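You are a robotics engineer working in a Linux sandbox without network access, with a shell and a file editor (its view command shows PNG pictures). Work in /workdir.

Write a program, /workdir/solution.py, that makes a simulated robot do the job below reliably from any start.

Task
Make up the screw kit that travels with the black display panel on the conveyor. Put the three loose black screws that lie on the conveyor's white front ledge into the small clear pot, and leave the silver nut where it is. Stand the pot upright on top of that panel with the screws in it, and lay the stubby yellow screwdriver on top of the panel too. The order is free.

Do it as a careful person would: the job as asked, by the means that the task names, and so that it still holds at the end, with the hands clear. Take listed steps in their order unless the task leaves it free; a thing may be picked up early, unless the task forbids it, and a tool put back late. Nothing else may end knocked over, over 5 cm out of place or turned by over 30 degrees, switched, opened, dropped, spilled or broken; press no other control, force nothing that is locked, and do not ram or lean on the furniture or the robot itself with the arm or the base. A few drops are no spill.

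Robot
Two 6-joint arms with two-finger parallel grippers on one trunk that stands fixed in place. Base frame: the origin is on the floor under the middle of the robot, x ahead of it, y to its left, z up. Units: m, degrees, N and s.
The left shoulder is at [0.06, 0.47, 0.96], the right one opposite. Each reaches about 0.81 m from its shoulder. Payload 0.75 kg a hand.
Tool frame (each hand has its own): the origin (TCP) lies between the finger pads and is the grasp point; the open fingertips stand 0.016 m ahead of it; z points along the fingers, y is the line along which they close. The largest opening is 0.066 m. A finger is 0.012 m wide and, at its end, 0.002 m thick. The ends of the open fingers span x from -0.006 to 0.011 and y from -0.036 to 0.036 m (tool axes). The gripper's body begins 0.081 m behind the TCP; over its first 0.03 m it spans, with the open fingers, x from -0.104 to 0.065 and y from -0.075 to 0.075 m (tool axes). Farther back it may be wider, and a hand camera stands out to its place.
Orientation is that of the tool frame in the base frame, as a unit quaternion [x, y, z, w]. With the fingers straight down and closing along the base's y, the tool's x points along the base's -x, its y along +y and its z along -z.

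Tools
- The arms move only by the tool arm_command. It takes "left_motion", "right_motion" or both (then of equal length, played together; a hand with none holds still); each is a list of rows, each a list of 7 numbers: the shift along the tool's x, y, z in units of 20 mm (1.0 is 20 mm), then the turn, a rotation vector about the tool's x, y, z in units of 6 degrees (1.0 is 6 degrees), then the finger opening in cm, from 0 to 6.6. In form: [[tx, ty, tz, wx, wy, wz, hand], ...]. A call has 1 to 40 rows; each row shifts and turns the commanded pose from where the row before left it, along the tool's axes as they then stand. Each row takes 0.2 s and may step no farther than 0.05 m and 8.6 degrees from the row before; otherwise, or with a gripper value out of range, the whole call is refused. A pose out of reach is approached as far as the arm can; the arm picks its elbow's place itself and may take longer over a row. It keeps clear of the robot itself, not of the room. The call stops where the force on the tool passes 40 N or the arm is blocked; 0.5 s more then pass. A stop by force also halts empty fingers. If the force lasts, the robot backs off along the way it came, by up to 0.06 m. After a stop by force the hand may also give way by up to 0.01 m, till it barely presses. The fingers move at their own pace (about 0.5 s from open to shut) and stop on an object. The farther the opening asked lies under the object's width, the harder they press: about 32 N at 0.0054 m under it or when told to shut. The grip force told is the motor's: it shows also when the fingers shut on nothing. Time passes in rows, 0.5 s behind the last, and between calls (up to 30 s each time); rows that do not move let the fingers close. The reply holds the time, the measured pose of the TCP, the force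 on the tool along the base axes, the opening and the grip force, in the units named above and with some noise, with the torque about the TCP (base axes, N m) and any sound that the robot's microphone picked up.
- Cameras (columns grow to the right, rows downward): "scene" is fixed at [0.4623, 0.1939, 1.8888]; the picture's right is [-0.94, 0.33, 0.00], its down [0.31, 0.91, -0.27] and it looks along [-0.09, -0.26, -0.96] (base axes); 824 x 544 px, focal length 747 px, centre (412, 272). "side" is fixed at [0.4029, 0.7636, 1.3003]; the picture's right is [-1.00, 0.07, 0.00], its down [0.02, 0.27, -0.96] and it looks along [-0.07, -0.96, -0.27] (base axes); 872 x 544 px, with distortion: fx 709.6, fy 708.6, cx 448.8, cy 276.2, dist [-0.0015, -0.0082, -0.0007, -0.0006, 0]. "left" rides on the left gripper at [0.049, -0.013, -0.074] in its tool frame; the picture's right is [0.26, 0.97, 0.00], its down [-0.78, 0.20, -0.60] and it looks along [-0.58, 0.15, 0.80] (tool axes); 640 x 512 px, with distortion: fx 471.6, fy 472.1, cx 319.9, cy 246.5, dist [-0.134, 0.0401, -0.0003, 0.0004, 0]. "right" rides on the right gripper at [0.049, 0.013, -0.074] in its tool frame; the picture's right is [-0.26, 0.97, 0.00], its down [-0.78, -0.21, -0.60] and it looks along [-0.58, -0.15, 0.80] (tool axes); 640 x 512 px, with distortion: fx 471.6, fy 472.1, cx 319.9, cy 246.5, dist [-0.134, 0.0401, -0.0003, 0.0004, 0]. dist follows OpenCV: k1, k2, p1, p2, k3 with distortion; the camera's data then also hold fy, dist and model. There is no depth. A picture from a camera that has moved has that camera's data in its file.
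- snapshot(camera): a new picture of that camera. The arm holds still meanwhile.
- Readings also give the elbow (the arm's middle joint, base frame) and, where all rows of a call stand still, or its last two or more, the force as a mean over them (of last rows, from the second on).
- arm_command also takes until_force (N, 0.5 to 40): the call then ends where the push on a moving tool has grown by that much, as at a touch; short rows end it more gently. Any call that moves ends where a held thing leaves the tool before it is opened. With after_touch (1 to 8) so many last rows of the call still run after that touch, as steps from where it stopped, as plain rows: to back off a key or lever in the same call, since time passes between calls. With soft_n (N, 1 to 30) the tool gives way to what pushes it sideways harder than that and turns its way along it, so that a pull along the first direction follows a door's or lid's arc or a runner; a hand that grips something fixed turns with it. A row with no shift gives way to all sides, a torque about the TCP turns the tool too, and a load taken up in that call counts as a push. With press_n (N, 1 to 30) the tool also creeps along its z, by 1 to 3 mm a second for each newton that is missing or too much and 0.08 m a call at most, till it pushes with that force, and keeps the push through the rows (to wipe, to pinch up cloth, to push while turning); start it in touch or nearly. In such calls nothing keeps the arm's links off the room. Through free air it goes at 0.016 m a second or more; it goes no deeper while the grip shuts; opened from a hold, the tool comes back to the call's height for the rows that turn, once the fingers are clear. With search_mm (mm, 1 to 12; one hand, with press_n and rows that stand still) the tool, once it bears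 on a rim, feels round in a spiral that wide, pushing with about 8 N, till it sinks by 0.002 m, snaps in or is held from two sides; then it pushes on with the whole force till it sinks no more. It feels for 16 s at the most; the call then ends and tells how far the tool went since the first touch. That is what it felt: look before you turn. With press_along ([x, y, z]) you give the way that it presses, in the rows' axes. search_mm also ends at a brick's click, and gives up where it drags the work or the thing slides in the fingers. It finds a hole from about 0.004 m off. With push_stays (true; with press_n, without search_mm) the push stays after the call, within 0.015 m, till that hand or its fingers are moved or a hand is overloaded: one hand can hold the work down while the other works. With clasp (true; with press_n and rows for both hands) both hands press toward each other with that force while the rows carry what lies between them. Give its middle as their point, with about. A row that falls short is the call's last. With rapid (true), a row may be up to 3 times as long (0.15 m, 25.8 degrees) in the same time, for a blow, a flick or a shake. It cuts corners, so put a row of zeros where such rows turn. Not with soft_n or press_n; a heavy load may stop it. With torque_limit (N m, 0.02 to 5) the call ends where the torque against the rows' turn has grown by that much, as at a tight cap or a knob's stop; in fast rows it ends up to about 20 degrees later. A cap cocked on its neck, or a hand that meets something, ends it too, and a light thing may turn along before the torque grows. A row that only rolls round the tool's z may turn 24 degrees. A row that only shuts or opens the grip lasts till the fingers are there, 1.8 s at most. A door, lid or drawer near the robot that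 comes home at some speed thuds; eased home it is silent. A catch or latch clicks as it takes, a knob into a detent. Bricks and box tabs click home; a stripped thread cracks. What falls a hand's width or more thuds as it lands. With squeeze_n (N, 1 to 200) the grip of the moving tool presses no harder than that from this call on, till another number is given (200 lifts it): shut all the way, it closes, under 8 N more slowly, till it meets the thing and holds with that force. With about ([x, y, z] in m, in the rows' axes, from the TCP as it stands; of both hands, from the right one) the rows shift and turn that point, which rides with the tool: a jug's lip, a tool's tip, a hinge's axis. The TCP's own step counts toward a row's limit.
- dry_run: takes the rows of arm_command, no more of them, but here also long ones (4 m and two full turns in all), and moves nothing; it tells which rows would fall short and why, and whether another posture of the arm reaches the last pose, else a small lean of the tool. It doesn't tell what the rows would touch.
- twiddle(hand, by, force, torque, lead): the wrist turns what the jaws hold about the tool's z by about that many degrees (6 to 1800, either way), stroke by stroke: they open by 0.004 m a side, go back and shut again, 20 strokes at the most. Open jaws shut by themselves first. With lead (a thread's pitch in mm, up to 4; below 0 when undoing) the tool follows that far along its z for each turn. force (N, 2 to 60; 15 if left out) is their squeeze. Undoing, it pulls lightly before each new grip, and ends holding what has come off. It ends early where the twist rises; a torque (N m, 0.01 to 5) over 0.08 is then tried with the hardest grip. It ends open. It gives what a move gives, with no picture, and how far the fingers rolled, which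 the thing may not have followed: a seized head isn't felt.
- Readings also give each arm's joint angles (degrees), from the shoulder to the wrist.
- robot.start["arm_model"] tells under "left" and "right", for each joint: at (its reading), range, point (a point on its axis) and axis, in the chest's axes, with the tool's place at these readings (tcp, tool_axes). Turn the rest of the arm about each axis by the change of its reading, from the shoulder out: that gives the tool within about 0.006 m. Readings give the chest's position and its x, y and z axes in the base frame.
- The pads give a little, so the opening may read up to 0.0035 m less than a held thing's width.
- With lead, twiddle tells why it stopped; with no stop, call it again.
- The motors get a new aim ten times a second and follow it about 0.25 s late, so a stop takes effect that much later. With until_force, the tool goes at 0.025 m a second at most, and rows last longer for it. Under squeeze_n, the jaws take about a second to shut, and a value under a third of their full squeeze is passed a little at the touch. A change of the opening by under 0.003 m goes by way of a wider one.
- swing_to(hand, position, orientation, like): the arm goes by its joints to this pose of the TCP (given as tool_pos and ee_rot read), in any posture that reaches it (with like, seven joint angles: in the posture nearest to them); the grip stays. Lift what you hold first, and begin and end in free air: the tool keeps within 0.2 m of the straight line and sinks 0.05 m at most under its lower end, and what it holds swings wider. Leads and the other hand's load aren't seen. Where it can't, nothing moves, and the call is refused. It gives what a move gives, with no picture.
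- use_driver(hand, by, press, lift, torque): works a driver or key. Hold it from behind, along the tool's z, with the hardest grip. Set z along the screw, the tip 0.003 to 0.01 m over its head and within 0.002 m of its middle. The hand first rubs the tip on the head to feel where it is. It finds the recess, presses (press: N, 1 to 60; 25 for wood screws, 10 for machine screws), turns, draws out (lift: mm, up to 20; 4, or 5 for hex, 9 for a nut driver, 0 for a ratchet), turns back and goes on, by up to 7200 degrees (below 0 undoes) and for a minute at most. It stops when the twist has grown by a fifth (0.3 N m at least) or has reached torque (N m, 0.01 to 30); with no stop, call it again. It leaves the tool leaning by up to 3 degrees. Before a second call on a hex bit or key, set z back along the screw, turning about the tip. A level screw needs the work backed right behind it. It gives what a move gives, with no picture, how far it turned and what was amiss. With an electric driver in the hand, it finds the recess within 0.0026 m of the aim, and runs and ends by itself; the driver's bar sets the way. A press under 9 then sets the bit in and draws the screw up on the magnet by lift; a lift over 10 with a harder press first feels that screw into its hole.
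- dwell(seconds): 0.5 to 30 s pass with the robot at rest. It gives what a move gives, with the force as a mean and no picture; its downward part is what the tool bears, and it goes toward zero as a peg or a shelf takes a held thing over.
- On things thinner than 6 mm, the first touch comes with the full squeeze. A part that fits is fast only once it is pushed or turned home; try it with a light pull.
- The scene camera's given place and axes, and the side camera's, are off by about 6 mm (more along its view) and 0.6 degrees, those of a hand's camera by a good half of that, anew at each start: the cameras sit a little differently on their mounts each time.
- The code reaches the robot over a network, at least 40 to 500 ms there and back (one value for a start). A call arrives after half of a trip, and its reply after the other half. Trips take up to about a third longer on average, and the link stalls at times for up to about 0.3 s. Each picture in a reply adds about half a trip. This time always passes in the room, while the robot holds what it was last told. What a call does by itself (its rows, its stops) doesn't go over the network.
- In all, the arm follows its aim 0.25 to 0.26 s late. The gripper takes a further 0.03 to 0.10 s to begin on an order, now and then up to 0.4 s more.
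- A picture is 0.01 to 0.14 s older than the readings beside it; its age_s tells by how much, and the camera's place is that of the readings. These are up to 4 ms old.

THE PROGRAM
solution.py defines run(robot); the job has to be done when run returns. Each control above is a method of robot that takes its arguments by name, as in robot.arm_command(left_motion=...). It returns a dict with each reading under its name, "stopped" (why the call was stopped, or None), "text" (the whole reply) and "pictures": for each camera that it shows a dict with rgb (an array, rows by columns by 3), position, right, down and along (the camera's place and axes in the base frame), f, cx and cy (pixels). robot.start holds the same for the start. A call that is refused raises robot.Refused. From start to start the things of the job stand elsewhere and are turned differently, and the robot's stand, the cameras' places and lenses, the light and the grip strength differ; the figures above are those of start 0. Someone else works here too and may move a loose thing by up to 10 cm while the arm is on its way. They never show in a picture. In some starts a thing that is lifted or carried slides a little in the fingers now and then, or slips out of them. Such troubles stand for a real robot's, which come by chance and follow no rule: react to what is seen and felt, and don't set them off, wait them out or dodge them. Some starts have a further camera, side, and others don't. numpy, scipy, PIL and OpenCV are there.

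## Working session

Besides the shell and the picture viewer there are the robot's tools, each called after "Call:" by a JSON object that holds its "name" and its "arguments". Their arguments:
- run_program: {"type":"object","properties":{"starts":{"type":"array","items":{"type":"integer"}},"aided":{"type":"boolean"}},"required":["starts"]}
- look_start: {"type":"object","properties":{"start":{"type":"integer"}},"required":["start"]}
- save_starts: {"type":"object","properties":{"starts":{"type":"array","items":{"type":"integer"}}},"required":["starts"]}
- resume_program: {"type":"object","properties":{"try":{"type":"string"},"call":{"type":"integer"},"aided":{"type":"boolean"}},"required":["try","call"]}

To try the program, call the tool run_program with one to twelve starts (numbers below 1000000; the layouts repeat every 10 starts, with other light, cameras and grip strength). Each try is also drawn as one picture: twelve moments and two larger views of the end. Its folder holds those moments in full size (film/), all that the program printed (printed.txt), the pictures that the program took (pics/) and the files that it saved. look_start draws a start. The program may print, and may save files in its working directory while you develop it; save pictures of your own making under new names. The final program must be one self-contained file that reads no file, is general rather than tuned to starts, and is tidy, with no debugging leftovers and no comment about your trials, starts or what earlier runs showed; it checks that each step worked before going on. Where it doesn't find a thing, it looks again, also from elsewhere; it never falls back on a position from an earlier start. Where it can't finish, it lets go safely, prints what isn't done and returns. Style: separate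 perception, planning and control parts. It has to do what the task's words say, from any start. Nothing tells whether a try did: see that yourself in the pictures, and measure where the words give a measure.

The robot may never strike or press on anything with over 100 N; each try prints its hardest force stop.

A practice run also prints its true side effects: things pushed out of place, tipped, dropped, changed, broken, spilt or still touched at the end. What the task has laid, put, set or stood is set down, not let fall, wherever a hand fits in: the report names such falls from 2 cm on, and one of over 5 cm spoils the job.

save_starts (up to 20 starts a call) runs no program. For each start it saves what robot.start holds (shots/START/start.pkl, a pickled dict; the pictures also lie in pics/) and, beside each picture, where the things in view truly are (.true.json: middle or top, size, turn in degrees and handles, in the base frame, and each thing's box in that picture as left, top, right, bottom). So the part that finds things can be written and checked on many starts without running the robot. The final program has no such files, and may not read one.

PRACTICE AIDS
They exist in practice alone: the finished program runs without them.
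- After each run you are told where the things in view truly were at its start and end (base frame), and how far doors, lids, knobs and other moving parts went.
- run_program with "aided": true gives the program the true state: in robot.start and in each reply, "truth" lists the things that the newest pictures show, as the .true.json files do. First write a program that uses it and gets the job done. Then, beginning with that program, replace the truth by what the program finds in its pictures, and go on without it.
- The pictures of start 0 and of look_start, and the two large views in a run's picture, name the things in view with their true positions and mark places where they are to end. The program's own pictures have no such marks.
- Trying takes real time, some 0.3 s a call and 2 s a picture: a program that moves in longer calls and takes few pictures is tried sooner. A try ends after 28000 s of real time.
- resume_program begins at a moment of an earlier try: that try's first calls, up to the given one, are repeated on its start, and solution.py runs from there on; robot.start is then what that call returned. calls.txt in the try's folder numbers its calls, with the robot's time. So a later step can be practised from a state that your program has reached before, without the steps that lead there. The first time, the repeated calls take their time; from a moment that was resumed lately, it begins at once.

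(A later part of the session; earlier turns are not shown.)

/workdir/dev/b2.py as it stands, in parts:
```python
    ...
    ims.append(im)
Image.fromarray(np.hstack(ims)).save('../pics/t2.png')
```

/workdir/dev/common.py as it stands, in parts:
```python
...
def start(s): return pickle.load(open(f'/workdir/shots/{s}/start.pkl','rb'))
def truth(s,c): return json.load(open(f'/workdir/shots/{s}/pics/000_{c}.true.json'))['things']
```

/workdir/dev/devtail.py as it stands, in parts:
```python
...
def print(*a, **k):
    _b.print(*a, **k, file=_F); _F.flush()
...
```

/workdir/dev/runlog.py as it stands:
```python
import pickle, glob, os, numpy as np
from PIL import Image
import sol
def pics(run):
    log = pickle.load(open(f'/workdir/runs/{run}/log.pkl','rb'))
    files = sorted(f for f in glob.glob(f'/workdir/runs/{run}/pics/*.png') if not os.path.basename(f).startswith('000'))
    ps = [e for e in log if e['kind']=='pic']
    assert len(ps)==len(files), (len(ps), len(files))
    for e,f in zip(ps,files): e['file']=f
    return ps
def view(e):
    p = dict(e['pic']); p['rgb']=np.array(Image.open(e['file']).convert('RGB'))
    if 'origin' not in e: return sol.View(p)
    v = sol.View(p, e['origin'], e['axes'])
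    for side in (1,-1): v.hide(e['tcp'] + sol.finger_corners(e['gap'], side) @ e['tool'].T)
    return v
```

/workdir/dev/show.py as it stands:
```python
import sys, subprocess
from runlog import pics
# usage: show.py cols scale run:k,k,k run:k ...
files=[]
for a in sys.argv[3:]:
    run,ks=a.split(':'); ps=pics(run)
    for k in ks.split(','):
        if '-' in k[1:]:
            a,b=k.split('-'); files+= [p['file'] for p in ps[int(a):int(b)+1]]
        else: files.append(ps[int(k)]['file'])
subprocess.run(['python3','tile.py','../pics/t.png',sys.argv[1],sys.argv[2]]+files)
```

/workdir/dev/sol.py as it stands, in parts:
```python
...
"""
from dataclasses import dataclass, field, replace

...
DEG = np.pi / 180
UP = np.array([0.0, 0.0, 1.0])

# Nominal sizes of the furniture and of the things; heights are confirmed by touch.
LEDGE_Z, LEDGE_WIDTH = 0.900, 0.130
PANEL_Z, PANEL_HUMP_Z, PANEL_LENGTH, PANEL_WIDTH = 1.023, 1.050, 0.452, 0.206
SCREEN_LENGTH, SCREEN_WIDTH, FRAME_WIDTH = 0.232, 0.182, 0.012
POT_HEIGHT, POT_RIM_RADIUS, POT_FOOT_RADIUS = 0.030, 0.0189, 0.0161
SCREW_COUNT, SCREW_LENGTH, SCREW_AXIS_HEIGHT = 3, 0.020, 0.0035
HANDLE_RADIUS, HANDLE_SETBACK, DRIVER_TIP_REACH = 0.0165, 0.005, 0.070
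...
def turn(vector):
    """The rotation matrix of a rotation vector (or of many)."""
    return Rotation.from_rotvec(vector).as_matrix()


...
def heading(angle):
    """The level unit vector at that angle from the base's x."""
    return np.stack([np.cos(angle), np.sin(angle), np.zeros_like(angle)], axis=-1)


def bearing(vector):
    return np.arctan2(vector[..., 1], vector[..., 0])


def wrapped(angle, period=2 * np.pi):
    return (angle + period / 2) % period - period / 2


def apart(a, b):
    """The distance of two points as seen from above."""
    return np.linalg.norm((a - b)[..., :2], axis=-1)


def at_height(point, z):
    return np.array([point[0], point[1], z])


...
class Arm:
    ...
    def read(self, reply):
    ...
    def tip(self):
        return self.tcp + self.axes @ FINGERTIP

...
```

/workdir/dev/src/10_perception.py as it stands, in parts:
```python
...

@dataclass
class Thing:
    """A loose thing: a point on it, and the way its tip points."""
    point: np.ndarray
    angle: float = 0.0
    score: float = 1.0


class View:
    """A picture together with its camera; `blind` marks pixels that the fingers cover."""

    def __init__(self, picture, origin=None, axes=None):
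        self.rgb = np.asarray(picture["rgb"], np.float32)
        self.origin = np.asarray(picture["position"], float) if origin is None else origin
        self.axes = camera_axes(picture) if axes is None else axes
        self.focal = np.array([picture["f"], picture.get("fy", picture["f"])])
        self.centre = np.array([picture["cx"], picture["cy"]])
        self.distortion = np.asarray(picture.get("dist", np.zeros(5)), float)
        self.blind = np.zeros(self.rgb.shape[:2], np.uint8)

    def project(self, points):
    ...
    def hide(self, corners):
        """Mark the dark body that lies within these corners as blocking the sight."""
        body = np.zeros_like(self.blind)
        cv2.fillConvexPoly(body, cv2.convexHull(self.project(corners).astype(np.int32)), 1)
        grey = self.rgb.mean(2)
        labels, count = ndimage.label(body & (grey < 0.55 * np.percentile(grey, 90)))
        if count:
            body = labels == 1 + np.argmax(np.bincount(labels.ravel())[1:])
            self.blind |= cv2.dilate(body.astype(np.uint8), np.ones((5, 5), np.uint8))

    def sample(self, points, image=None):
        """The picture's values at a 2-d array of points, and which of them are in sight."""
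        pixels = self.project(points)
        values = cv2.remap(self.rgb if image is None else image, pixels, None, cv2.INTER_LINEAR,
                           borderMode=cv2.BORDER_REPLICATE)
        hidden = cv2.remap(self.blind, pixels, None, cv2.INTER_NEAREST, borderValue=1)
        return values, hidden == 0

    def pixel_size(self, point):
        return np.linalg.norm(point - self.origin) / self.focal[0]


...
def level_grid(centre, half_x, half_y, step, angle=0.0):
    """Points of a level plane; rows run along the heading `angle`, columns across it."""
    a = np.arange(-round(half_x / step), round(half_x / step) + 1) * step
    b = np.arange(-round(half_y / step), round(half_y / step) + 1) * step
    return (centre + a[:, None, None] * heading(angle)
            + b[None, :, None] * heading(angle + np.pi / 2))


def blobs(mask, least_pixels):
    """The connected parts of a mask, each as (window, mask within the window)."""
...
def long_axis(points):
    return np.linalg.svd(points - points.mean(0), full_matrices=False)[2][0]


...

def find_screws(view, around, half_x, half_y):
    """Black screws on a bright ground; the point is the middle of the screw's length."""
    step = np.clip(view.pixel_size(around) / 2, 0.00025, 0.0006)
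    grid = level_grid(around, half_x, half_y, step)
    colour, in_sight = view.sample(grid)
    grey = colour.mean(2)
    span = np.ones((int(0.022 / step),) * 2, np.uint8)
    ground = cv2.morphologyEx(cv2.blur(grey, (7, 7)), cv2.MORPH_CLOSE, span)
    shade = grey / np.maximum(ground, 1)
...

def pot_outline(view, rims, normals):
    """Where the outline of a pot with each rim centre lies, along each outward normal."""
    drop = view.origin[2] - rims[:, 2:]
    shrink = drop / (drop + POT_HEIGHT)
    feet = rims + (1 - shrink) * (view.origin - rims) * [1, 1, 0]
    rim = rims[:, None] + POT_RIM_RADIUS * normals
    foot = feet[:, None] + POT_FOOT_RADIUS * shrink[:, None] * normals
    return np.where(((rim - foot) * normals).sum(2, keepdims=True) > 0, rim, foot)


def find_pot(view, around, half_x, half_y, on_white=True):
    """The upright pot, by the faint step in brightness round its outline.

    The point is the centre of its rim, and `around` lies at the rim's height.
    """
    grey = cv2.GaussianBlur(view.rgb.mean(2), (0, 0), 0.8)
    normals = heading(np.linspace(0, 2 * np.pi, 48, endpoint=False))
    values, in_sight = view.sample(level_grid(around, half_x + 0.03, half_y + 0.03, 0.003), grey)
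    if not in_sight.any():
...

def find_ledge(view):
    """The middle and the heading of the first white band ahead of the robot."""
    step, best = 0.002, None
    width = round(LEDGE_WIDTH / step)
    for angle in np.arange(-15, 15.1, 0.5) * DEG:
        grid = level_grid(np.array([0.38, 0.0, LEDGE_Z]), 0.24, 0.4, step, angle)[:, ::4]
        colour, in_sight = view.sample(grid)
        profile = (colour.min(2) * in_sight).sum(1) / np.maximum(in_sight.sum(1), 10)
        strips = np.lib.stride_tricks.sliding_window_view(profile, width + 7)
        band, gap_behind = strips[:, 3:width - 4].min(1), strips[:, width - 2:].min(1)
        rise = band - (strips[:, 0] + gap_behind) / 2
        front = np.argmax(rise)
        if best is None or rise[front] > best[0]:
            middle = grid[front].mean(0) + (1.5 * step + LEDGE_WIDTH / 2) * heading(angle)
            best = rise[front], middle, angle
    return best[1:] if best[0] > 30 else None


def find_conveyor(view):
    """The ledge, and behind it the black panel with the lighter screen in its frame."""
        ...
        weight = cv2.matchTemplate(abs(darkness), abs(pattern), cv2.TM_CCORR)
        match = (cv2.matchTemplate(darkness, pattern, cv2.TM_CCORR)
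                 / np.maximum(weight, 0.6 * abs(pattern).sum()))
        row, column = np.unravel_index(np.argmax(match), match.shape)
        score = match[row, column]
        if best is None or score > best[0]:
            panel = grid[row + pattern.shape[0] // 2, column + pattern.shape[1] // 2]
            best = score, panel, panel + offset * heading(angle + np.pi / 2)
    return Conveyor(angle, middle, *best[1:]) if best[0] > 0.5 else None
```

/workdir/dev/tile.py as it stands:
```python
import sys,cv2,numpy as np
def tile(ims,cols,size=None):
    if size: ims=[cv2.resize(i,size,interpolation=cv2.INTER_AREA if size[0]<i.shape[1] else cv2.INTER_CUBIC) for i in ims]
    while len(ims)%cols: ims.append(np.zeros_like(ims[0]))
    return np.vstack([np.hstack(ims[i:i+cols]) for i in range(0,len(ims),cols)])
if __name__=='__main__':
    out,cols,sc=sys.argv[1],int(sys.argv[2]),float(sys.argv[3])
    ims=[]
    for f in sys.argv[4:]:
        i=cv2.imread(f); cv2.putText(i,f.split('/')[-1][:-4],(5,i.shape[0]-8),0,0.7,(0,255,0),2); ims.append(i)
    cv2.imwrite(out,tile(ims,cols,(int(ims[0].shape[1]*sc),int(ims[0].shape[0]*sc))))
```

View /workdir/pics/t.png

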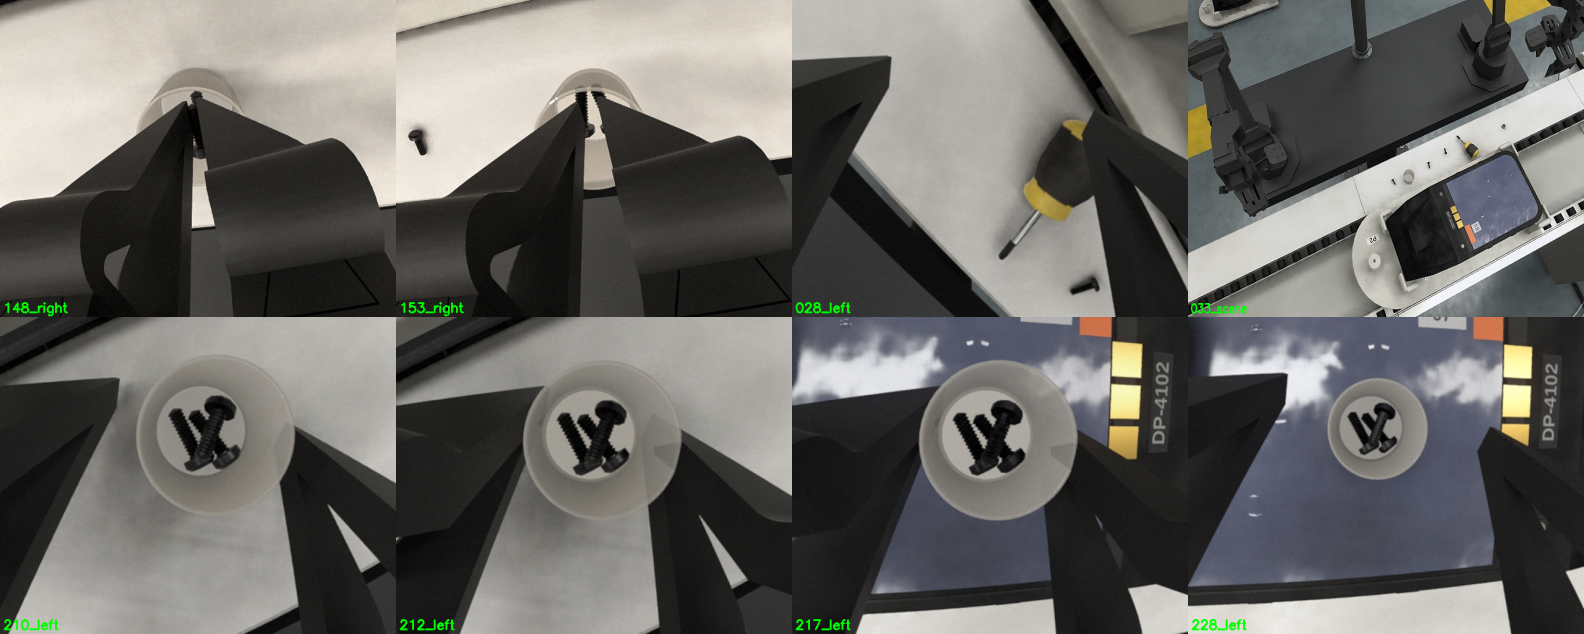

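```bash
cd /workdir/dev; mkdir -p old; cp -r src old/src1; python3 - <<'E'
p='src/00_head.py'; s=open(p).read()
s=s.replace("from dataclasses import dataclass, field, replace","from collections import Counter\nfrom dataclasses import dataclass, replace")
s=s.replace("PANEL_Z, PANEL_HUMP_Z, PANEL_LENGTH, PANEL_WIDTH = 1.023,","PANEL_Z, PANEL_HUMP_Z, PANEL_LENGTH, PANEL_WIDTH = 1.021,")
s=s.replace("""# Nominal sizes of""",'''SCREW, POT, DRIVER = "screw", "pot", "screwdriver"

# Nominal sizes of''')
open(p,'w').write(s)

p='src/10_perception.py'; s=open(p).read()
a=s.index("@dataclass\nclass Thing"); b=s.index("class View")
s=s[:a]+'''@dataclass(eq=False)
class Thing:
    """A loose thing: a point on it, the height of what bears it, and the way its tip points."""
    kind: str
    point: np.ndarray
    floor: float
    angle: float = 0.0

    def set_on(self, spot):
        """The same thing, borne at that point of a surface."""
        return replace(self, point=spot + (self.point[2] - self.floor) * UP, floor=spot[2])

    def surroundings(self, reach):
        return Patch(at_height(self.point, self.floor), reach, reach)


@dataclass
class Patch:
    """A level rectangle of a surface; `half_x` runs along the heading `angle`."""
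    centre: np.ndarray
    half_x: float
    half_y: float
    angle: float = 0.0

    def grid(self, step, height=0.0, margin=0.0):
        return level_grid(self.centre + height * UP, self.half_x + margin, self.half_y + margin,
                          step, self.angle)

    def inset(self, points):
        """How far points lie within the rectangle's edge."""
        local = abs((points - self.centre) @ turn(self.angle * UP))
        return np.minimum(self.half_x - local[..., 0], self.half_y - local[..., 1])


'''+s[b:]

a=s.index("def find_screws"); b=s.index("def pot_outline")
s=s[:a]+'''def find_screws(view, patch):
    """Black screws on a lighter ground; the point is the middle of the screw's length."""
    pixel = view.pixel_size(patch.centre)
    step = np.clip(pixel / 2, 0.00025, 0.0006)
    grid = patch.grid(step, SCREW_AXIS_HEIGHT, SCREW_LENGTH)
    colour, in_sight = view.sample(grid)
    grey = colour.mean(2)
    span = np.ones((int(0.022 / step),) * 2, np.uint8)
    ground = cv2.morphologyEx(cv2.blur(grey, (7, 7)), cv2.MORPH_CLOSE, span)
    shade = grey / np.maximum(ground, 1)
    bright = 0.5 * np.percentile(ground, 90)
    black = (shade < (0.5 if pixel > 0.0008 else 0.33)) & in_sight
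    screws = []
    for window, part in blobs(ndimage.binary_fill_holes(black), 45e-6 / step ** 2):
        distance = ndimage.distance_transform_edt(~part) * step
        ring = (distance > 0.002) & (distance < 0.004) & in_sight[window]
        if not in_sight[window][distance < 1.5 * step].all() or not ring.any():
            continue
        points = grid[window][part]
        axis = long_axis(points)
        along, across = (points - points.mean(0)) @ axis, points @ np.cross(UP, axis)
        blackness = 1 - np.percentile(shade[window][part], 40)
        if (0.014 < np.ptp(along) < 0.028 and 0.005 < np.ptp(across) < 0.014
                and len(points) * step ** 2 < 220e-6 and blackness > 0.62
                and np.percentile(grey[window][ring], 35) > bright):
            middle = (along.max() + along.min()) / 2
            head_first = across[along < middle].std() > across[along > middle].std()
            screws.append(Thing(SCREW, points.mean(0) + middle * axis, patch.centre[2],
                                bearing(axis if head_first else -axis)))
    return [screw for screw in screws if patch.inset(screw.point) > 0]


'''+s[b:]

a=s.index("def find_pot("); b=s.index("@dataclass\nclass Conveyor")
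s=s[:a]+'''def find_pot(view, patch):
    """The upright pot, by the step in brightness round its outline; the point is its rim's centre.

    It is a little darker than the white ledge, and lighter than any other ground.
    """
    grey = cv2.GaussianBlur(view.rgb.mean(2), (0, 0), 0.8)
    normals = heading(np.linspace(0, 2 * np.pi, 48, endpoint=False))
    values, in_sight = view.sample(patch.grid(0.003, POT_HEIGHT, 0.03), grey)
    if not in_sight.any():
        return []
    on_white = abs(patch.centre[2] - LEDGE_Z) < 0.02
    dark = 0.4 * np.percentile(values[in_sight], 90)

    def scores(rims, reach):
        outline = pot_outline(view, rims, normals)
        (inner, inner_seen), (outer, outer_seen), (beyond, _) = (
            view.sample(outline + offset * reach * normals, grey) for offset in (-1, 1, 3))
        step, slope = np.log((outer + 5) / (inner + 5)), np.log((beyond + 5) / (outer + 5))
        darker, lighter = (step - np.maximum(slope, 0)) / 0.06, -step / 0.15
        step = np.where(on_white & (outer > dark), darker, lighter)
        seen = outer_seen & inner_seen
        return ((np.clip(step, -0.3, 1) * seen * (inner > dark)).sum(1)
                / np.maximum(seen.sum(1), 0.45 * len(normals)))

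    reach = max(0.002, 1.5 * view.pixel_size(patch.centre))
    rims = patch.grid(0.002, POT_HEIGHT).reshape(-1, 3)
    coarse = np.concatenate([scores(part, reach) for part in np.array_split(rims, 8)])
    seeds = rims[coarse > coarse.max() - 0.1]
    seed = seeds[apart(seeds, rims[np.argmax(coarse)]) < 0.005].mean(0)
    sight = (seed - view.origin) / (seed - view.origin)[2]
    near = np.vstack([level_grid(seed + rise * sight, 0.0036, 0.0036, 0.0003).reshape(-1, 3)
                      for rise in np.linspace(-0.008, 0.008, 9)])
    fine = scores(near, max(0.0005, 1.5 * view.pixel_size(seed)))
    if fine.max() < 0.68:
        return []
    return [Thing(POT, near[fine > fine.max() - 0.03].mean(0), patch.centre[2])]


def find_driver(view, patch):
    """The screwdriver, by the two yellow ends of its handle; the point is in its thickest part."""
    step = 0.0006
    grid = patch.grid(step, HANDLE_RADIUS, 0.04)
    colour, in_sight = view.sample(grid)
    red, green, blue = np.moveaxis(cv2.blur(colour, (3, 3)), -1, 0)
    yellow = (blue < 0.72 * green) & (green > 0.68 * red) & (green < 1.1 * red) & (red > 70)
    spots = [grid[window][part] for window, part in blobs(yellow & in_sight, 12e-6 / step ** 2)]
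    for ends in combinations(sorted(spots, key=len, reverse=True)[:8], 2):
        first, second = (end.mean(0) for end in ends)
        middle, angle = (first + second) / 2, bearing(second - first)
        if 0.028 < apart(first, second) < 0.056 and is_handle(view, ends, middle, angle):
            angle = max(angle, angle + np.pi, key=lambda way: shaft_contrast(view, middle, way))
            return [Thing(DRIVER, middle - HANDLE_SETBACK * heading(angle), patch.centre[2],
                          wrapped(angle))]
    return []


def is_handle(view, ends, middle, angle):
    """Whether two yellow spots are as wide as the handle's ends, with a dark grip between."""
    widths = [np.ptp(end @ heading(angle + np.pi / 2)) for end in ends]
    grip, in_sight = view.sample(level_grid(middle, 0.005, 0.008, 0.001, angle))
    yellow = view.sample(np.vstack(ends)[None, ::5])[0]
    return (in_sight.all() and np.median(grip.max(2)) < 0.6 * np.median(yellow.max(2))
            and min(widths) > 0.012 and 0.022 < max(widths) < 0.044)


def shaft_contrast(view, handle, angle):
    """How plainly a thin line leads away from the handle in that direction."""
    strip = level_grid(handle + 0.05 * heading(angle), 0.012, 0.016, 0.001, angle)
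    grey = view.sample(strip)[0].mean(2)
    left, line, right = grey[:, :-12], grey[:, 6:-6], grey[:, 12:]
    return (abs(2 * line - left - right) - abs(left - right)).max(1).mean()


FINDERS = {SCREW: find_screws, POT: find_pot, DRIVER: find_driver}


def find_things(view, patch):
    """All loose things on a patch, without the screws in the pot and the screwdriver's tip."""
    pots, drivers = find_pot(view, patch), find_driver(view, patch)
    black = ([pot.point for pot in pots] + [
        driver.point + (DRIVER_TIP_REACH - 0.012) * heading(driver.angle) for driver in drivers])
    return pots + drivers + [screw for screw in find_screws(view, patch)
                             if all(apart(screw.point, point) > POT_FOOT_RADIUS for point in black)]


def black_area_in(view, pot):
    """How much of the pot's floor the screws cover, in a view from straight above."""
    step = 0.00025
    grid = level_grid(pot.point - 0.022 * UP, POT_RIM_RADIUS, POT_RIM_RADIUS, step)
    grey, radius = view.sample(grid)[0].mean(2), apart(grid, pot.point)
    wall = np.median(grey[(radius > POT_FOOT_RADIUS) & (radius < POT_RIM_RADIUS)])
    return np.count_nonzero((grey < 0.5 * wall) & (radius < POT_FOOT_RADIUS)) * step ** 2


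'''+s[b:]

a=s.index("@dataclass\nclass Conveyor"); b=s.index("def find_ledge")
s=s[:a]+'''@dataclass
class Conveyor:
    """The ledge, the panel and its screen. Their x leads from the ledge to the panel."""
    ledge: Patch
    panel: Patch
    screen: Patch

    @property
    def inward(self):
        return heading(self.ledge.angle)

    def ledge_at(self, y):
        """The point of the ledge's middle line that has this y."""
        lengthwise = np.cross(UP, self.inward)
        return self.ledge.centre + lengthwise * (y - self.ledge.centre[1]) / lengthwise[1]


'''+s[b:]
s=s.replace("""    return Conveyor(angle, middle, *best[1:]) if best[0] > 0.5 else None
""","""    if best[0] < 0.5:
        return None
    return Conveyor(Patch(middle, LEDGE_WIDTH / 2, 0.5, angle),
                    Patch(best[1], PANEL_WIDTH / 2, PANEL_LENGTH / 2, angle),
                    Patch(best[2], SCREEN_WIDTH / 2, SCREEN_LENGTH / 2, angle))
""")
open(p,'w').write(s)
p='src/00_head.py'; s=open(p).read()
s=s.replace("from dataclasses import dataclass, replace","from dataclasses import dataclass, replace\nfrom itertools import combinations")
open(p,'w').write(s)
E
cat src/00_head.py src/10_perception.py > sol.py
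cat > c1.py <<'E'
# scene detection on saved starts and on all scene pictures of runs
import sys, glob, time
from runlog import *
from sol import *
import common
np.set_printoptions(precision=3, suppress=True)
NAME={'black screw':SCREW,'small pot':POT,'stubby screwdriver':DRIVER}
def check(tag,v,truth):
    c=find_conveyor(v)
    if c is None: print(tag,'NO CONVEYOR'); return
    things=find_things(v,c.ledge)+find_pot(v,c.screen)+find_driver(v,c.screen)
    tr=[t for t in truth if t['name'] in NAME]
    out=[]
    for t in tr:
        p=np.array(t.get('handles',[t['centre']])[0])
        m=[x for x in things if x.kind==NAME[t['name']] and apart(x.point,p)<0.028]
        inpot=t['name']=='black screw' and any(u['name']=='small pot' and apart(np.array(u['centre']),p)<0.016 for u in tr)
        if not m:
            if not inpot: out.append(f"MISS {t['name']} {p}")
            continue
        things.remove(m[0])
        if m[0].kind==DRIVER and abs(wrapped(m[0].angle-t['yaw']*DEG))>12*DEG: out.append(f"ANGLE {m[0].angle/DEG:.0f} vs {t['yaw']}")
    out+=[f'EXTRA {x.kind} {x.point}' for x in things]
    if out: print(tag,out)
if __name__=='__main__':
    for s in range(20):
        t=common.truth(s,'scene')
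        check(f'shot{s}',View(common.start(s)['pictures']['scene']),t if isinstance(t,list) else t['things'])
    for run in sorted(os.listdir('../runs')):
        if run<'004': continue
        for k,e in enumerate(pics(run)):
            if e['cam']=='scene' and e['truth']: check(f'{run}:{k}',view(e),e['truth'])
E
cat common.py | head -20; time python3 c1.py
```

```text
import pickle,json,numpy as np,cv2
from scipy.spatial.transform import Rotation as Rot
from scipy.optimize import least_squares
np.set_printoptions(precision=4,suppress=True,linewidth=160)
def K(p): return np.array([[p['f'],0,p['cx']],[0,p.get('fy',p['f']),p['cy']],[0,0,1.]])
def D(p): return np.array(p.get('dist',np.zeros(5)),float)
def Rc(p):
    R=np.array([p['right'],p['down'],p['along']],float).T
    u,_,v=np.linalg.svd(R); return u@v
def proj(p,X,R=None,t=None):
    R=Rc(p) if R is None else R; t=np.array(p['position']) if t is None else t
    Xc=(np.atleast_2d(X)-t)@R
    return cv2.projectPoints(Xc,np.zeros(3),np.zeros(3),K(p),D(p))[0][:,0]
def start(s): return pickle.load(open(f'/workdir/shots/{s}/start.pkl','rb'))
def truth(s,c): return json.load(open(f'/workdir/shots/{s}/pics/000_{c}.true.json'))['things']
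shot4 ['MISS black screw [0.303 0.082 0.903]', 'MISS stubby screwdriver [0.326 0.144 0.916]', 'EXTRA screw [0.276 0.179 0.904]']
shot5 ['MISS stubby screwdriver [0.362 0.271 0.916]']
shot7 ['EXTRA pot [0.536 0.201 1.051]']
shot8 ['EXTRA pot [0.492 0.233 1.053]']
shot14 ['EXTRA pot [0.437 0.017 1.052]']
shot16 ['EXTRA pot [0.587 0.152 1.05 ]']
shot17 ['MISS stubby screwdriver [0.278 0.228 0.916]']
shot18 ['MISS black screw [0.303 0.132 0.903]']
shot19 ['MISS small pot [ 0.306 -0.095  0.915]', 'EXTRA pot [0.275 0.174 0.933]']
004_start1:10 ['MISS stubby screwdriver [0.149 0.096 0.849]']
005_start5:13 ['EXTRA pot [0.49  0.256 1.051]']
005_start5:21 ['EXTRA pot [0.49  0.255 1.052]']
005_start5:28 ['EXTRA pot [0.49  0.255 1.051]']
005_start5:34 ['EXTRA pot [0.49  0.255 1.052]']
007_start1:38 ['MISS small pot [ 0.256 -0.468  1.094]']
007_start1:39 ['MISS small pot [ 0.256 -0.468  1.093]']
007_start1:40 ['MISS small pot [ 0.256 -0.468  1.093]']
real	1m36.458s
user	1m30.927s
sys	0m8.335s
```

```bash
cd /workdir/dev; cat > c2.py <<'E'
from runlog import *
import sol, common, inspect
from sol import *
src=inspect.getsource(sol.find_pot).replace("    if fine.max() < 0.68:","    print('   score',round(float(fine.max()),2), round(float(coarse.max()),2), seed)\n    if fine.max() < 0.68:")
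exec(src, sol.__dict__)
ims=[]
cases=[(f'shot{s}',View(common.start(s)['pictures']['scene'])) for s in (7,8,14,16)]+[(r,view(pics(r)[k])) for r,k in (('005_start5',13),('007_start2',-1),('007_start4',-1))]
for tag,v in cases:
    c=find_conveyor(v); print(tag); p=sol.find_pot(v,c.screen)
    if p: ims.append(v.sample(level_grid(p[0].point,0.04,0.04,0.0004))[0])
Image.fromarray(np.hstack(ims).astype(np.uint8)).save('../pics/t2.png')
E
python3 c2.py
```

```text
shot7
   score 0.73 0.72 [0.5354 0.2006 1.051 ]
shot8
   score 0.7 0.63 [0.4914 0.2334 1.051 ]
shot14
   score 0.79 0.78 [0.4369 0.0177 1.051 ]
shot16
   score 0.88 0.88 [0.5877 0.1518 1.051 ]
005_start5
   score 0.7 0.7 [0.4917 0.2546 1.051 ]
007_start2
   score 1.0 1.0 [0.5017 0.1077 1.051 ]
007_start4
   score 1.0 1.0 [0.495 0.061 1.051]
```

View /workdir/pics/t2.png

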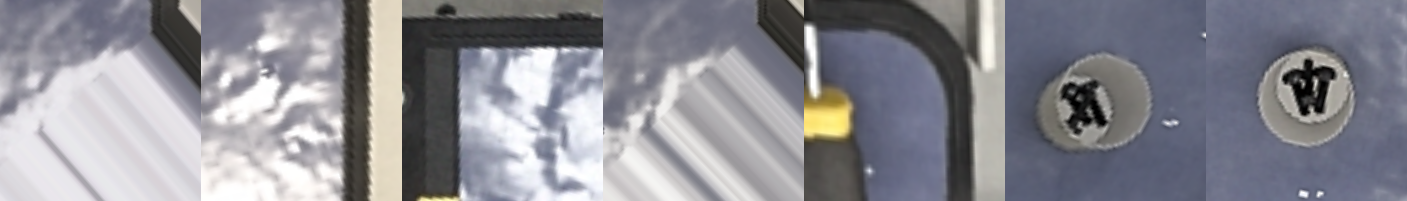

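```bash
cd /workdir/dev; python3 - <<'E'
p='src/10_perception.py'; s=open(p).read()
a=s.index("    It is a little darker"); b=s.index("    reach = max(0.002, 1.5")
s=s[:a]+'''    On the white ledge it is the darker. The screen mirrors lights and may be either darker or
    lighter, so there the black screws in the pot must show as well.
    """
    grey = cv2.GaussianBlur(view.rgb.mean(2), (0, 0), 0.8)
    normals = heading(np.linspace(0, 2 * np.pi, 48, endpoint=False))
    values, in_sight = view.sample(patch.grid(0.003, POT_HEIGHT, 0.03), grey)
    if not in_sight.any():
        return []
    dark = 0.4 * np.percentile(values[in_sight], 90)

    def scores(rims, reach):
        outline = pot_outline(view, rims, normals)
        (inner, inner_seen), (outer, outer_seen), (beyond, _) = (
            view.sample(outline + offset * reach * normals, grey) for offset in (-1, 1, 3))
        step, slope = np.log((outer + 5) / (inner + 5)), np.log((beyond + 5) / (outer + 5))
        seen = inner_seen & outer_seen
        if is_panel(patch.centre[2]):
            wall = np.median(inner, axis=1, keepdims=True)
            content = view.sample(rims[:, None] + 0.006 * normals - 0.022 * UP, grey)[0]
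            filled = (content < 0.5 * wall).mean(1, keepdims=True) > 0.15
            step = (abs(step) - abs(slope)) / 2 * filled * (abs(inner - wall) < 0.25 * wall)
        else:
            step = (step - np.maximum(slope, 0)) * (np.minimum(inner, outer) > dark)
            seen = seen * np.where((outer < dark) & (inner > dark), 0.5, 1)
        return ((np.clip(step / 0.06, -0.3, 1) * seen).sum(1)
                / np.maximum(seen.sum(1), 0.45 * len(normals)))

'''+s[b:]
s=s.replace('''@dataclass(eq=False)
class Thing''','''def is_panel(floor):
    return floor > (LEDGE_Z + PANEL_Z) / 2


@dataclass(eq=False)
class Thing''')
open(p,'w').write(s)
E
cat src/00_head.py src/10_perception.py > sol.py; python3 c2.py
cat > c3.py <<'E'
# hand views: pot scores
from runlog import *
import sol, inspect, sys
from sol import *
np.set_printoptions(precision=4, suppress=True)
src=inspect.getsource(sol.find_pot).replace("    if fine.max() < 0.68:","    LAST[:]=[round(float(fine.max()),2)]\n    if fine.max() < 0.68:")
sol.LAST=[0]; exec(src, sol.__dict__)
for run in sys.argv[1:]:
    out=[]
    for k,e in enumerate(pics(run)):
        t=[t for t in e['truth'] if t['name']=='small pot']
        if 'origin' not in e or not t: continue
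        c=np.array(t[0]['centre']); v=view(e)
        if apart(c,e['tcp'])>0.05: continue
        p=sol.find_pot(v,Patch(c-0.015*UP,0.03,0.03))
        out.append(f"{k} g{e['gap']*1e3:.0f} s{sol.LAST[0]}"+(f" d{((p[0].point-c-0.015*UP)*1e3).round().astype(int)} A{black_area_in(v,p[0])*1e6:.0f}" if p else ' NONE'))
    print(run,' | '.join(out))
E
python3 c3.py 007_start2 007_start4 007_start1
```

```text
shot7
   score 0.4 0.33 [0.506  0.2252 1.051 ]
shot8
   score 0.46 0.4 [0.5974 0.2497 1.051 ]
shot14
   score 0.26 0.25 [0.5428 0.2288 1.051 ]
shot16
   score 0.42 0.34 [0.6433 0.0813 1.051 ]
005_start5
   score 0.46 0.31 [0.6452 0.2756 1.051 ]
007_start2
   score 0.99 0.97 [0.5017 0.1077 1.051 ]
007_start4
   score 1.0 0.98 [0.4947 0.0607 1.051 ]
007_start2 15 g36 s0.96 d[-5  4  2] A0 | 22 g4 s0.71 d[-8  5 -2] A327 | 23 g4 s0.97 d[-7  3 -5] A364 | 24 g4 s0.98 d[-7  1 -2] A517 | 25 g66 s0.81 d[-8  4  1] A93 | 31 g4 s0.84 d[-4 -5 -3] A136 | 32 g4 s0.83 d[-6 -4 -4] A242 | 33 g4 s0.93 d[-7 -5 -6] A294 | 34 g66 s0.92 d[-4 -5 -1] A173 | 41 g4 s0.72 d[-4 -5 -1] A151 | 42 g4 s0.86 d[-5 -5 -2] A253 | 43 g4 s0.88 d[-5 -5 -1] A249 | 44 g4 s0.89 d[-5 -5 -1] A243 | 45 g4 s0.86 d[-5 -5 -2] A260 | 46 g4 s0.91 d[-6 -6 -2] A588 | 47 g66 s0.87 d[-5 -6 -1] A250 | 49 g66 s0.93 d[-6 -6 -2] A253 | 50 g54 s0.93 d[-7 -7 -1] A253 | 51 g54 s0.81 d[-8 -7 -3] A282 | 52 g33 s0.82 d[-7 -6 -2] A270 | 53 g33 s0.93 d[-5 -4  2] A263 | 54 g66 s1.0 d[-4 -4  2] A240
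007_start4 12 g66 s0.95 d[ 0 11 -2] A0 | 17 g3 s0.89 d[ 3  9 -2] A61 | 18 g3 s0.84 d[ 3 10 -7] A464 | 19 g3 s0.95 d[ 3  9 -7] A563 | 20 g66 s0.82 d[ 0 10 -5] A91 | 27 g3 s0.85 d[  7 -11   0] A80 | 28 g3 s0.81 d[  6 -12   2] A343 | 29 g3 s0.9 d[  6 -11   3] A447 | 30 g66 s0.81 d[  7 -14   1] A179 | 36 g4 s0.79 d[ 3  9 -3] A231 | 37 g4 s0.81 d[ 3  9 -3] A522 | 38 g4 s0.87 d[ 2  9 -8] A491 | 39 g66 s0.75 d[ 0 11 -6] A278 | 41 g66 s0.86 d[ 7 12 -7] A254 | 42 g54 s0.79 d[ 7 10 -7] A256 | 43 g54 s0.27 NONE | 44 g34 s0.3 NONE | 45 g34 s0.93 d[ 3  8 -4] A245 | 46 g66 s0.96 d[ 2  9 -4] A250
007_start1 12 g66 s0.89 d[-1 -5 -3] A34 | 13 g36 s0.88 d[-2 -6 -4] A0 | 14 g18 s0.87 d[-2 -5 -4] A0 | 15 g18 s0.91 d[-2 -5 -6] A0 | 16 g18 s0.93 d[-1 -5 -2] A0 | 17 g18 s0.86 d[-2 -5 -3] A0 | 18 g18 s0.43 NONE | 19 g4 s0.82 d[-1 -6  0] A0 | 20 g4 s0.92 d[ 3 -9  1] A0 | 21 g4 s0.98 d[ 4 -6  0] A205 | 22 g4 s0.93 d[ 4 -5  1] A209 | 23 g4 s0.93 d[ 4 -6  1] A232 | 24 g4 s0.95 d[ 4 -5  1] A239 | 25 g4 s0.93 d[ 4 -6  2] A457 | 26 g66 s0.96 d[ 4 -5  1] A106 | 32 g4 s0.9 d[ 3 -8  1] A87 | 33 g4 s0.97 d[ 4 -5  1] A252 | 34 g4 s0.97 d[ 4 -5  1] A304 | 35 g4 s0.92 d[ 4 -5  1] A264 | 36 g4 s0.93 d[ 5 -5  2] A495 | 37 g7 s0.99 d[ 4 -6 -2] A430
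```

```bash
cd /workdir/dev; python3 show.py 3 0.7 007_start4:39,42,43,36 007_start2:22,41
```

```text
(no output)
```

View /workdir/pics/t.png

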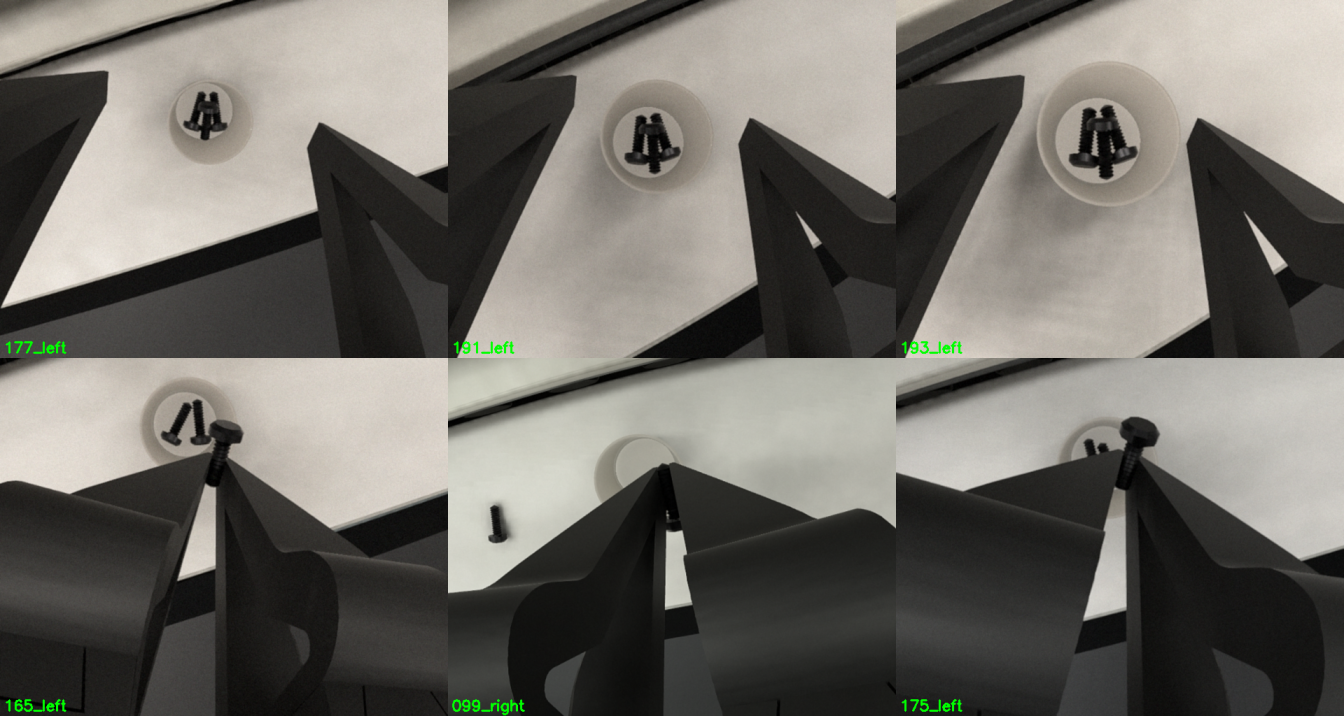

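```bash
cd /workdir/dev; python3 - <<'E'
p='src/10_perception.py'; s=open(p).read()
a=s.index("def find_pot("); b=s.index("def find_driver")
s=s[:a]+'''def pot_scores(view, grey, rims, reach, filled):
    """For each rim centre, the share of the outline in sight that shows a sharp step in brightness.

    `reach` is the width over which the step is taken. A `filled` pot must also be black inside.
    """
    normals = heading(np.linspace(0, 2 * np.pi, 48, endpoint=False))
    outline = pot_outline(view, rims, normals)
    (inner, inner_seen), (outer, outer_seen), (beyond, _) = (
        view.sample(outline + offset * reach * normals, grey) for offset in (-1, 1, 3))
    step = abs(np.log(outer / inner)) - abs(np.log(beyond / outer))
    step = np.clip(step / 0.05, -0.3, np.where(inner < outer, 1.0, 0.8)) * (inner > view.dark)
    seen = inner_seen & outer_seen
    if filled:
        wall = np.median(inner, axis=1, keepdims=True)
        content = view.sample(rims[:, None] + 0.006 * normals - CONTENT_DEPTH * UP, grey)[0]
        step *= (content < 0.5 * wall).mean(1, keepdims=True) > 0.15
        step *= abs(inner - wall) < 0.25 * wall
    else:
        step *= outer > view.dark
        seen = seen * np.where(outer > view.dark, 1.0, 0.4)
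    return (step * seen).sum(1) / np.maximum(seen.sum(1), 0.45 * len(normals))


def find_pot(view, patch):
    """The upright pot, by its faint outline; the point is the centre of its rim.

    The screen mirrors lights that may pass for a pot, so there its screws must show as well.
    """
    grey = cv2.GaussianBlur(view.grey, (0, 0), 0.8) + 5
    pixel, filled = view.pixel_size(patch.centre + POT_HEIGHT * UP), is_panel(patch.centre[2])
    rims = patch.grid(0.002, POT_HEIGHT).reshape(-1, 3)
    coarse = np.concatenate([pot_scores(view, grey, part, max(0.002, 1.5 * pixel), filled)
                             for part in np.array_split(rims, 8)])
    near = []
    for _ in range(3):
        distance = apart(rims, rims[np.argmax(coarse)])
        seed = rims[(distance < 0.005) & (coarse > coarse.max() - 0.1)].mean(0)
        coarse[distance < 0.005] = -1
        sight = (seed - view.origin) / (seed - view.origin)[2]
        near += [level_grid(seed + rise * sight, 0.0036, 0.0036, 0.0003).reshape(-1, 3)
                 for rise in np.linspace(-0.010, 0.010, 11)]
    near = np.vstack(near)
    fine = pot_scores(view, grey, near, max(0.0005, 1.5 * pixel), filled)
    if fine.max() < 0.62:
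        return []
    best = (fine > fine.max() - 0.03) & (apart(near, near[np.argmax(fine)]) < 0.006)
    return [Thing(POT, near[best].mean(0), patch.centre[2])]


'''+s[b:]
s=s.replace("""        self.blind = np.zeros(self.rgb.shape[:2], np.uint8)
""","""        self.grey = self.rgb.mean(2)
        self.dark = 0.4 * np.percentile(self.grey, 92)
        self.blind = np.zeros(self.grey.shape, np.uint8)
""")
s=s.replace("""        grey = self.rgb.mean(2)
        labels, count = ndimage.label(body & (grey < 0.55 * np.percentile(grey, 90)))""","""        labels, count = ndimage.label(body & (self.grey < 1.35 * self.dark))""")
s=s.replace("pot.point - 0.022 * UP","pot.point - CONTENT_DEPTH * UP")
open(p,'w').write(s)
p='src/00_head.py'; s=open(p).read()
s=s.replace("POT_HEIGHT, POT_RIM_RADIUS, POT_FOOT_RADIUS = 0.030, 0.0189, 0.0161","POT_HEIGHT, POT_RIM_RADIUS, POT_FOOT_RADIUS, CONTENT_DEPTH = 0.030, 0.0189, 0.0161, 0.022")
open(p,'w').write(s)
E
cat src/00_head.py src/10_perception.py > sol.py
cat > c3.py <<'E'
# pot scores: true windows and windows without the pot
from runlog import *
import sol, inspect, sys, re, common
from multiprocessing import Pool
from sol import *
np.set_printoptions(precision=4, suppress=True)
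src=re.sub(r"    if fine.max\(\) <","    LAST[:]=[round(float(fine.max()),2)]\n    if fine.max() <",inspect.getsource(sol.find_pot))
sol.LAST=[0]; exec(src, sol.__dict__)
def do(run):
    pos=[];neg=[]
    last=None
    for k,e in enumerate(pics(run)):
        t=[t for t in e['truth'] or [] if t['name']=='small pot']
        if t: last=np.array(t[0]['centre'])
        if last is None: continue
        c=last; v=view(e)
        if 'origin' not in e:
            if e['cam']!='scene': continue
            cv=find_conveyor(v)
            for patch,has in ((cv.ledge,c[2]<0.93),(cv.screen,1<c[2]<1.05)):
                p=sol.find_pot(v,patch)
                if has: pos.append((sol.LAST[0],run,k,'scene',((p[0].point-c-0.015*UP)*1e3).round().astype(int).tolist() if p else None))
                else: neg.append((sol.LAST[0],run,k,'scene'))
            continue
        if apart(c,e['tcp'])<0.05:
            p=sol.find_pot(v,Patch(c-0.015*UP,0.04,0.04))
            pos.append((sol.LAST[0],run,k,round(e['gap']*1e3),((p[0].point-c-0.015*UP)*1e3).round().astype(int).tolist() if p else None))
        elif apart(c,e['tcp'])>0.12 and e['tcp'][2]<1.03:
            p=sol.find_pot(v,Patch(at_height(e['tcp'],0.9),0.06,0.08)); neg.append((sol.LAST[0],run,k,round(e['gap']*1e3)))
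    return pos,neg
if __name__=='__main__':
    R=Pool().map(do,sys.argv[1:])
    pos=sorted(sum([r[0] for r in R],[]),key=lambda x:x[0]); neg=sorted(sum([r[1] for r in R],[]),key=lambda x:-x[0])
    print(len(pos),len(neg))
    for x in pos[:10]: print('pos',x)
    print([x for x in pos if x[3]=='scene'][:3])
    print([x for x in pos if x[4] and max(map(abs,x[4]))>15][:5])
    for x in neg[:8]: print('neg',x)
E
nproc; time python3 c3.py $(ls ../runs | grep -E "^00[4-7]")
```

```text
2
113 106
pos (0.46, '007_start1', 18, 18, None)
pos (0.65, '007_start2', 51, 54, [-8, -6, 0])
pos (0.66, '007_start2', 52, 33, [-7, -5, 0])
pos (0.75, '007_start2', 22, 4, [-8, 5, -4])
pos (0.75, '007_start4', 39, 66, [0, 11, -5])
pos (0.76, '007_start4', 43, 54, [8, 10, -4])
pos (0.78, '007_start2', 53, 33, [-5, -4, 2])
pos (0.78, '007_start4', 45, 34, [3, 7, -4])
pos (0.78, '007_start4', 46, 66, [2, 9, -4])
pos (0.79, '007_start4', 42, 54, [7, 10, -8])
[(0.8, '007_start2', 55, 'scene', [2, -10, -1]), (0.8, '007_start4', 47, 'scene', [3, -3, 2]), (1.0, '004_start1', 0, 'scene', [-8, 3, -4])]
[]
neg (0.64, '007_start4', 8, 35)
neg (0.61, '007_start2', 10, 34)
neg (0.58, '005_start0', 6, 66)
neg (0.58, '005_start2', 8, 34)
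neg (0.57, '007_start4', 34, 18)
neg (0.56, '005_start5', 10, 35)
neg (0.56, '007_start2', 39, 19)
neg (0.55, '006_start5', 9, 35)
real	1m52.789s
user	2m36.332s
sys	0m24.131s
```

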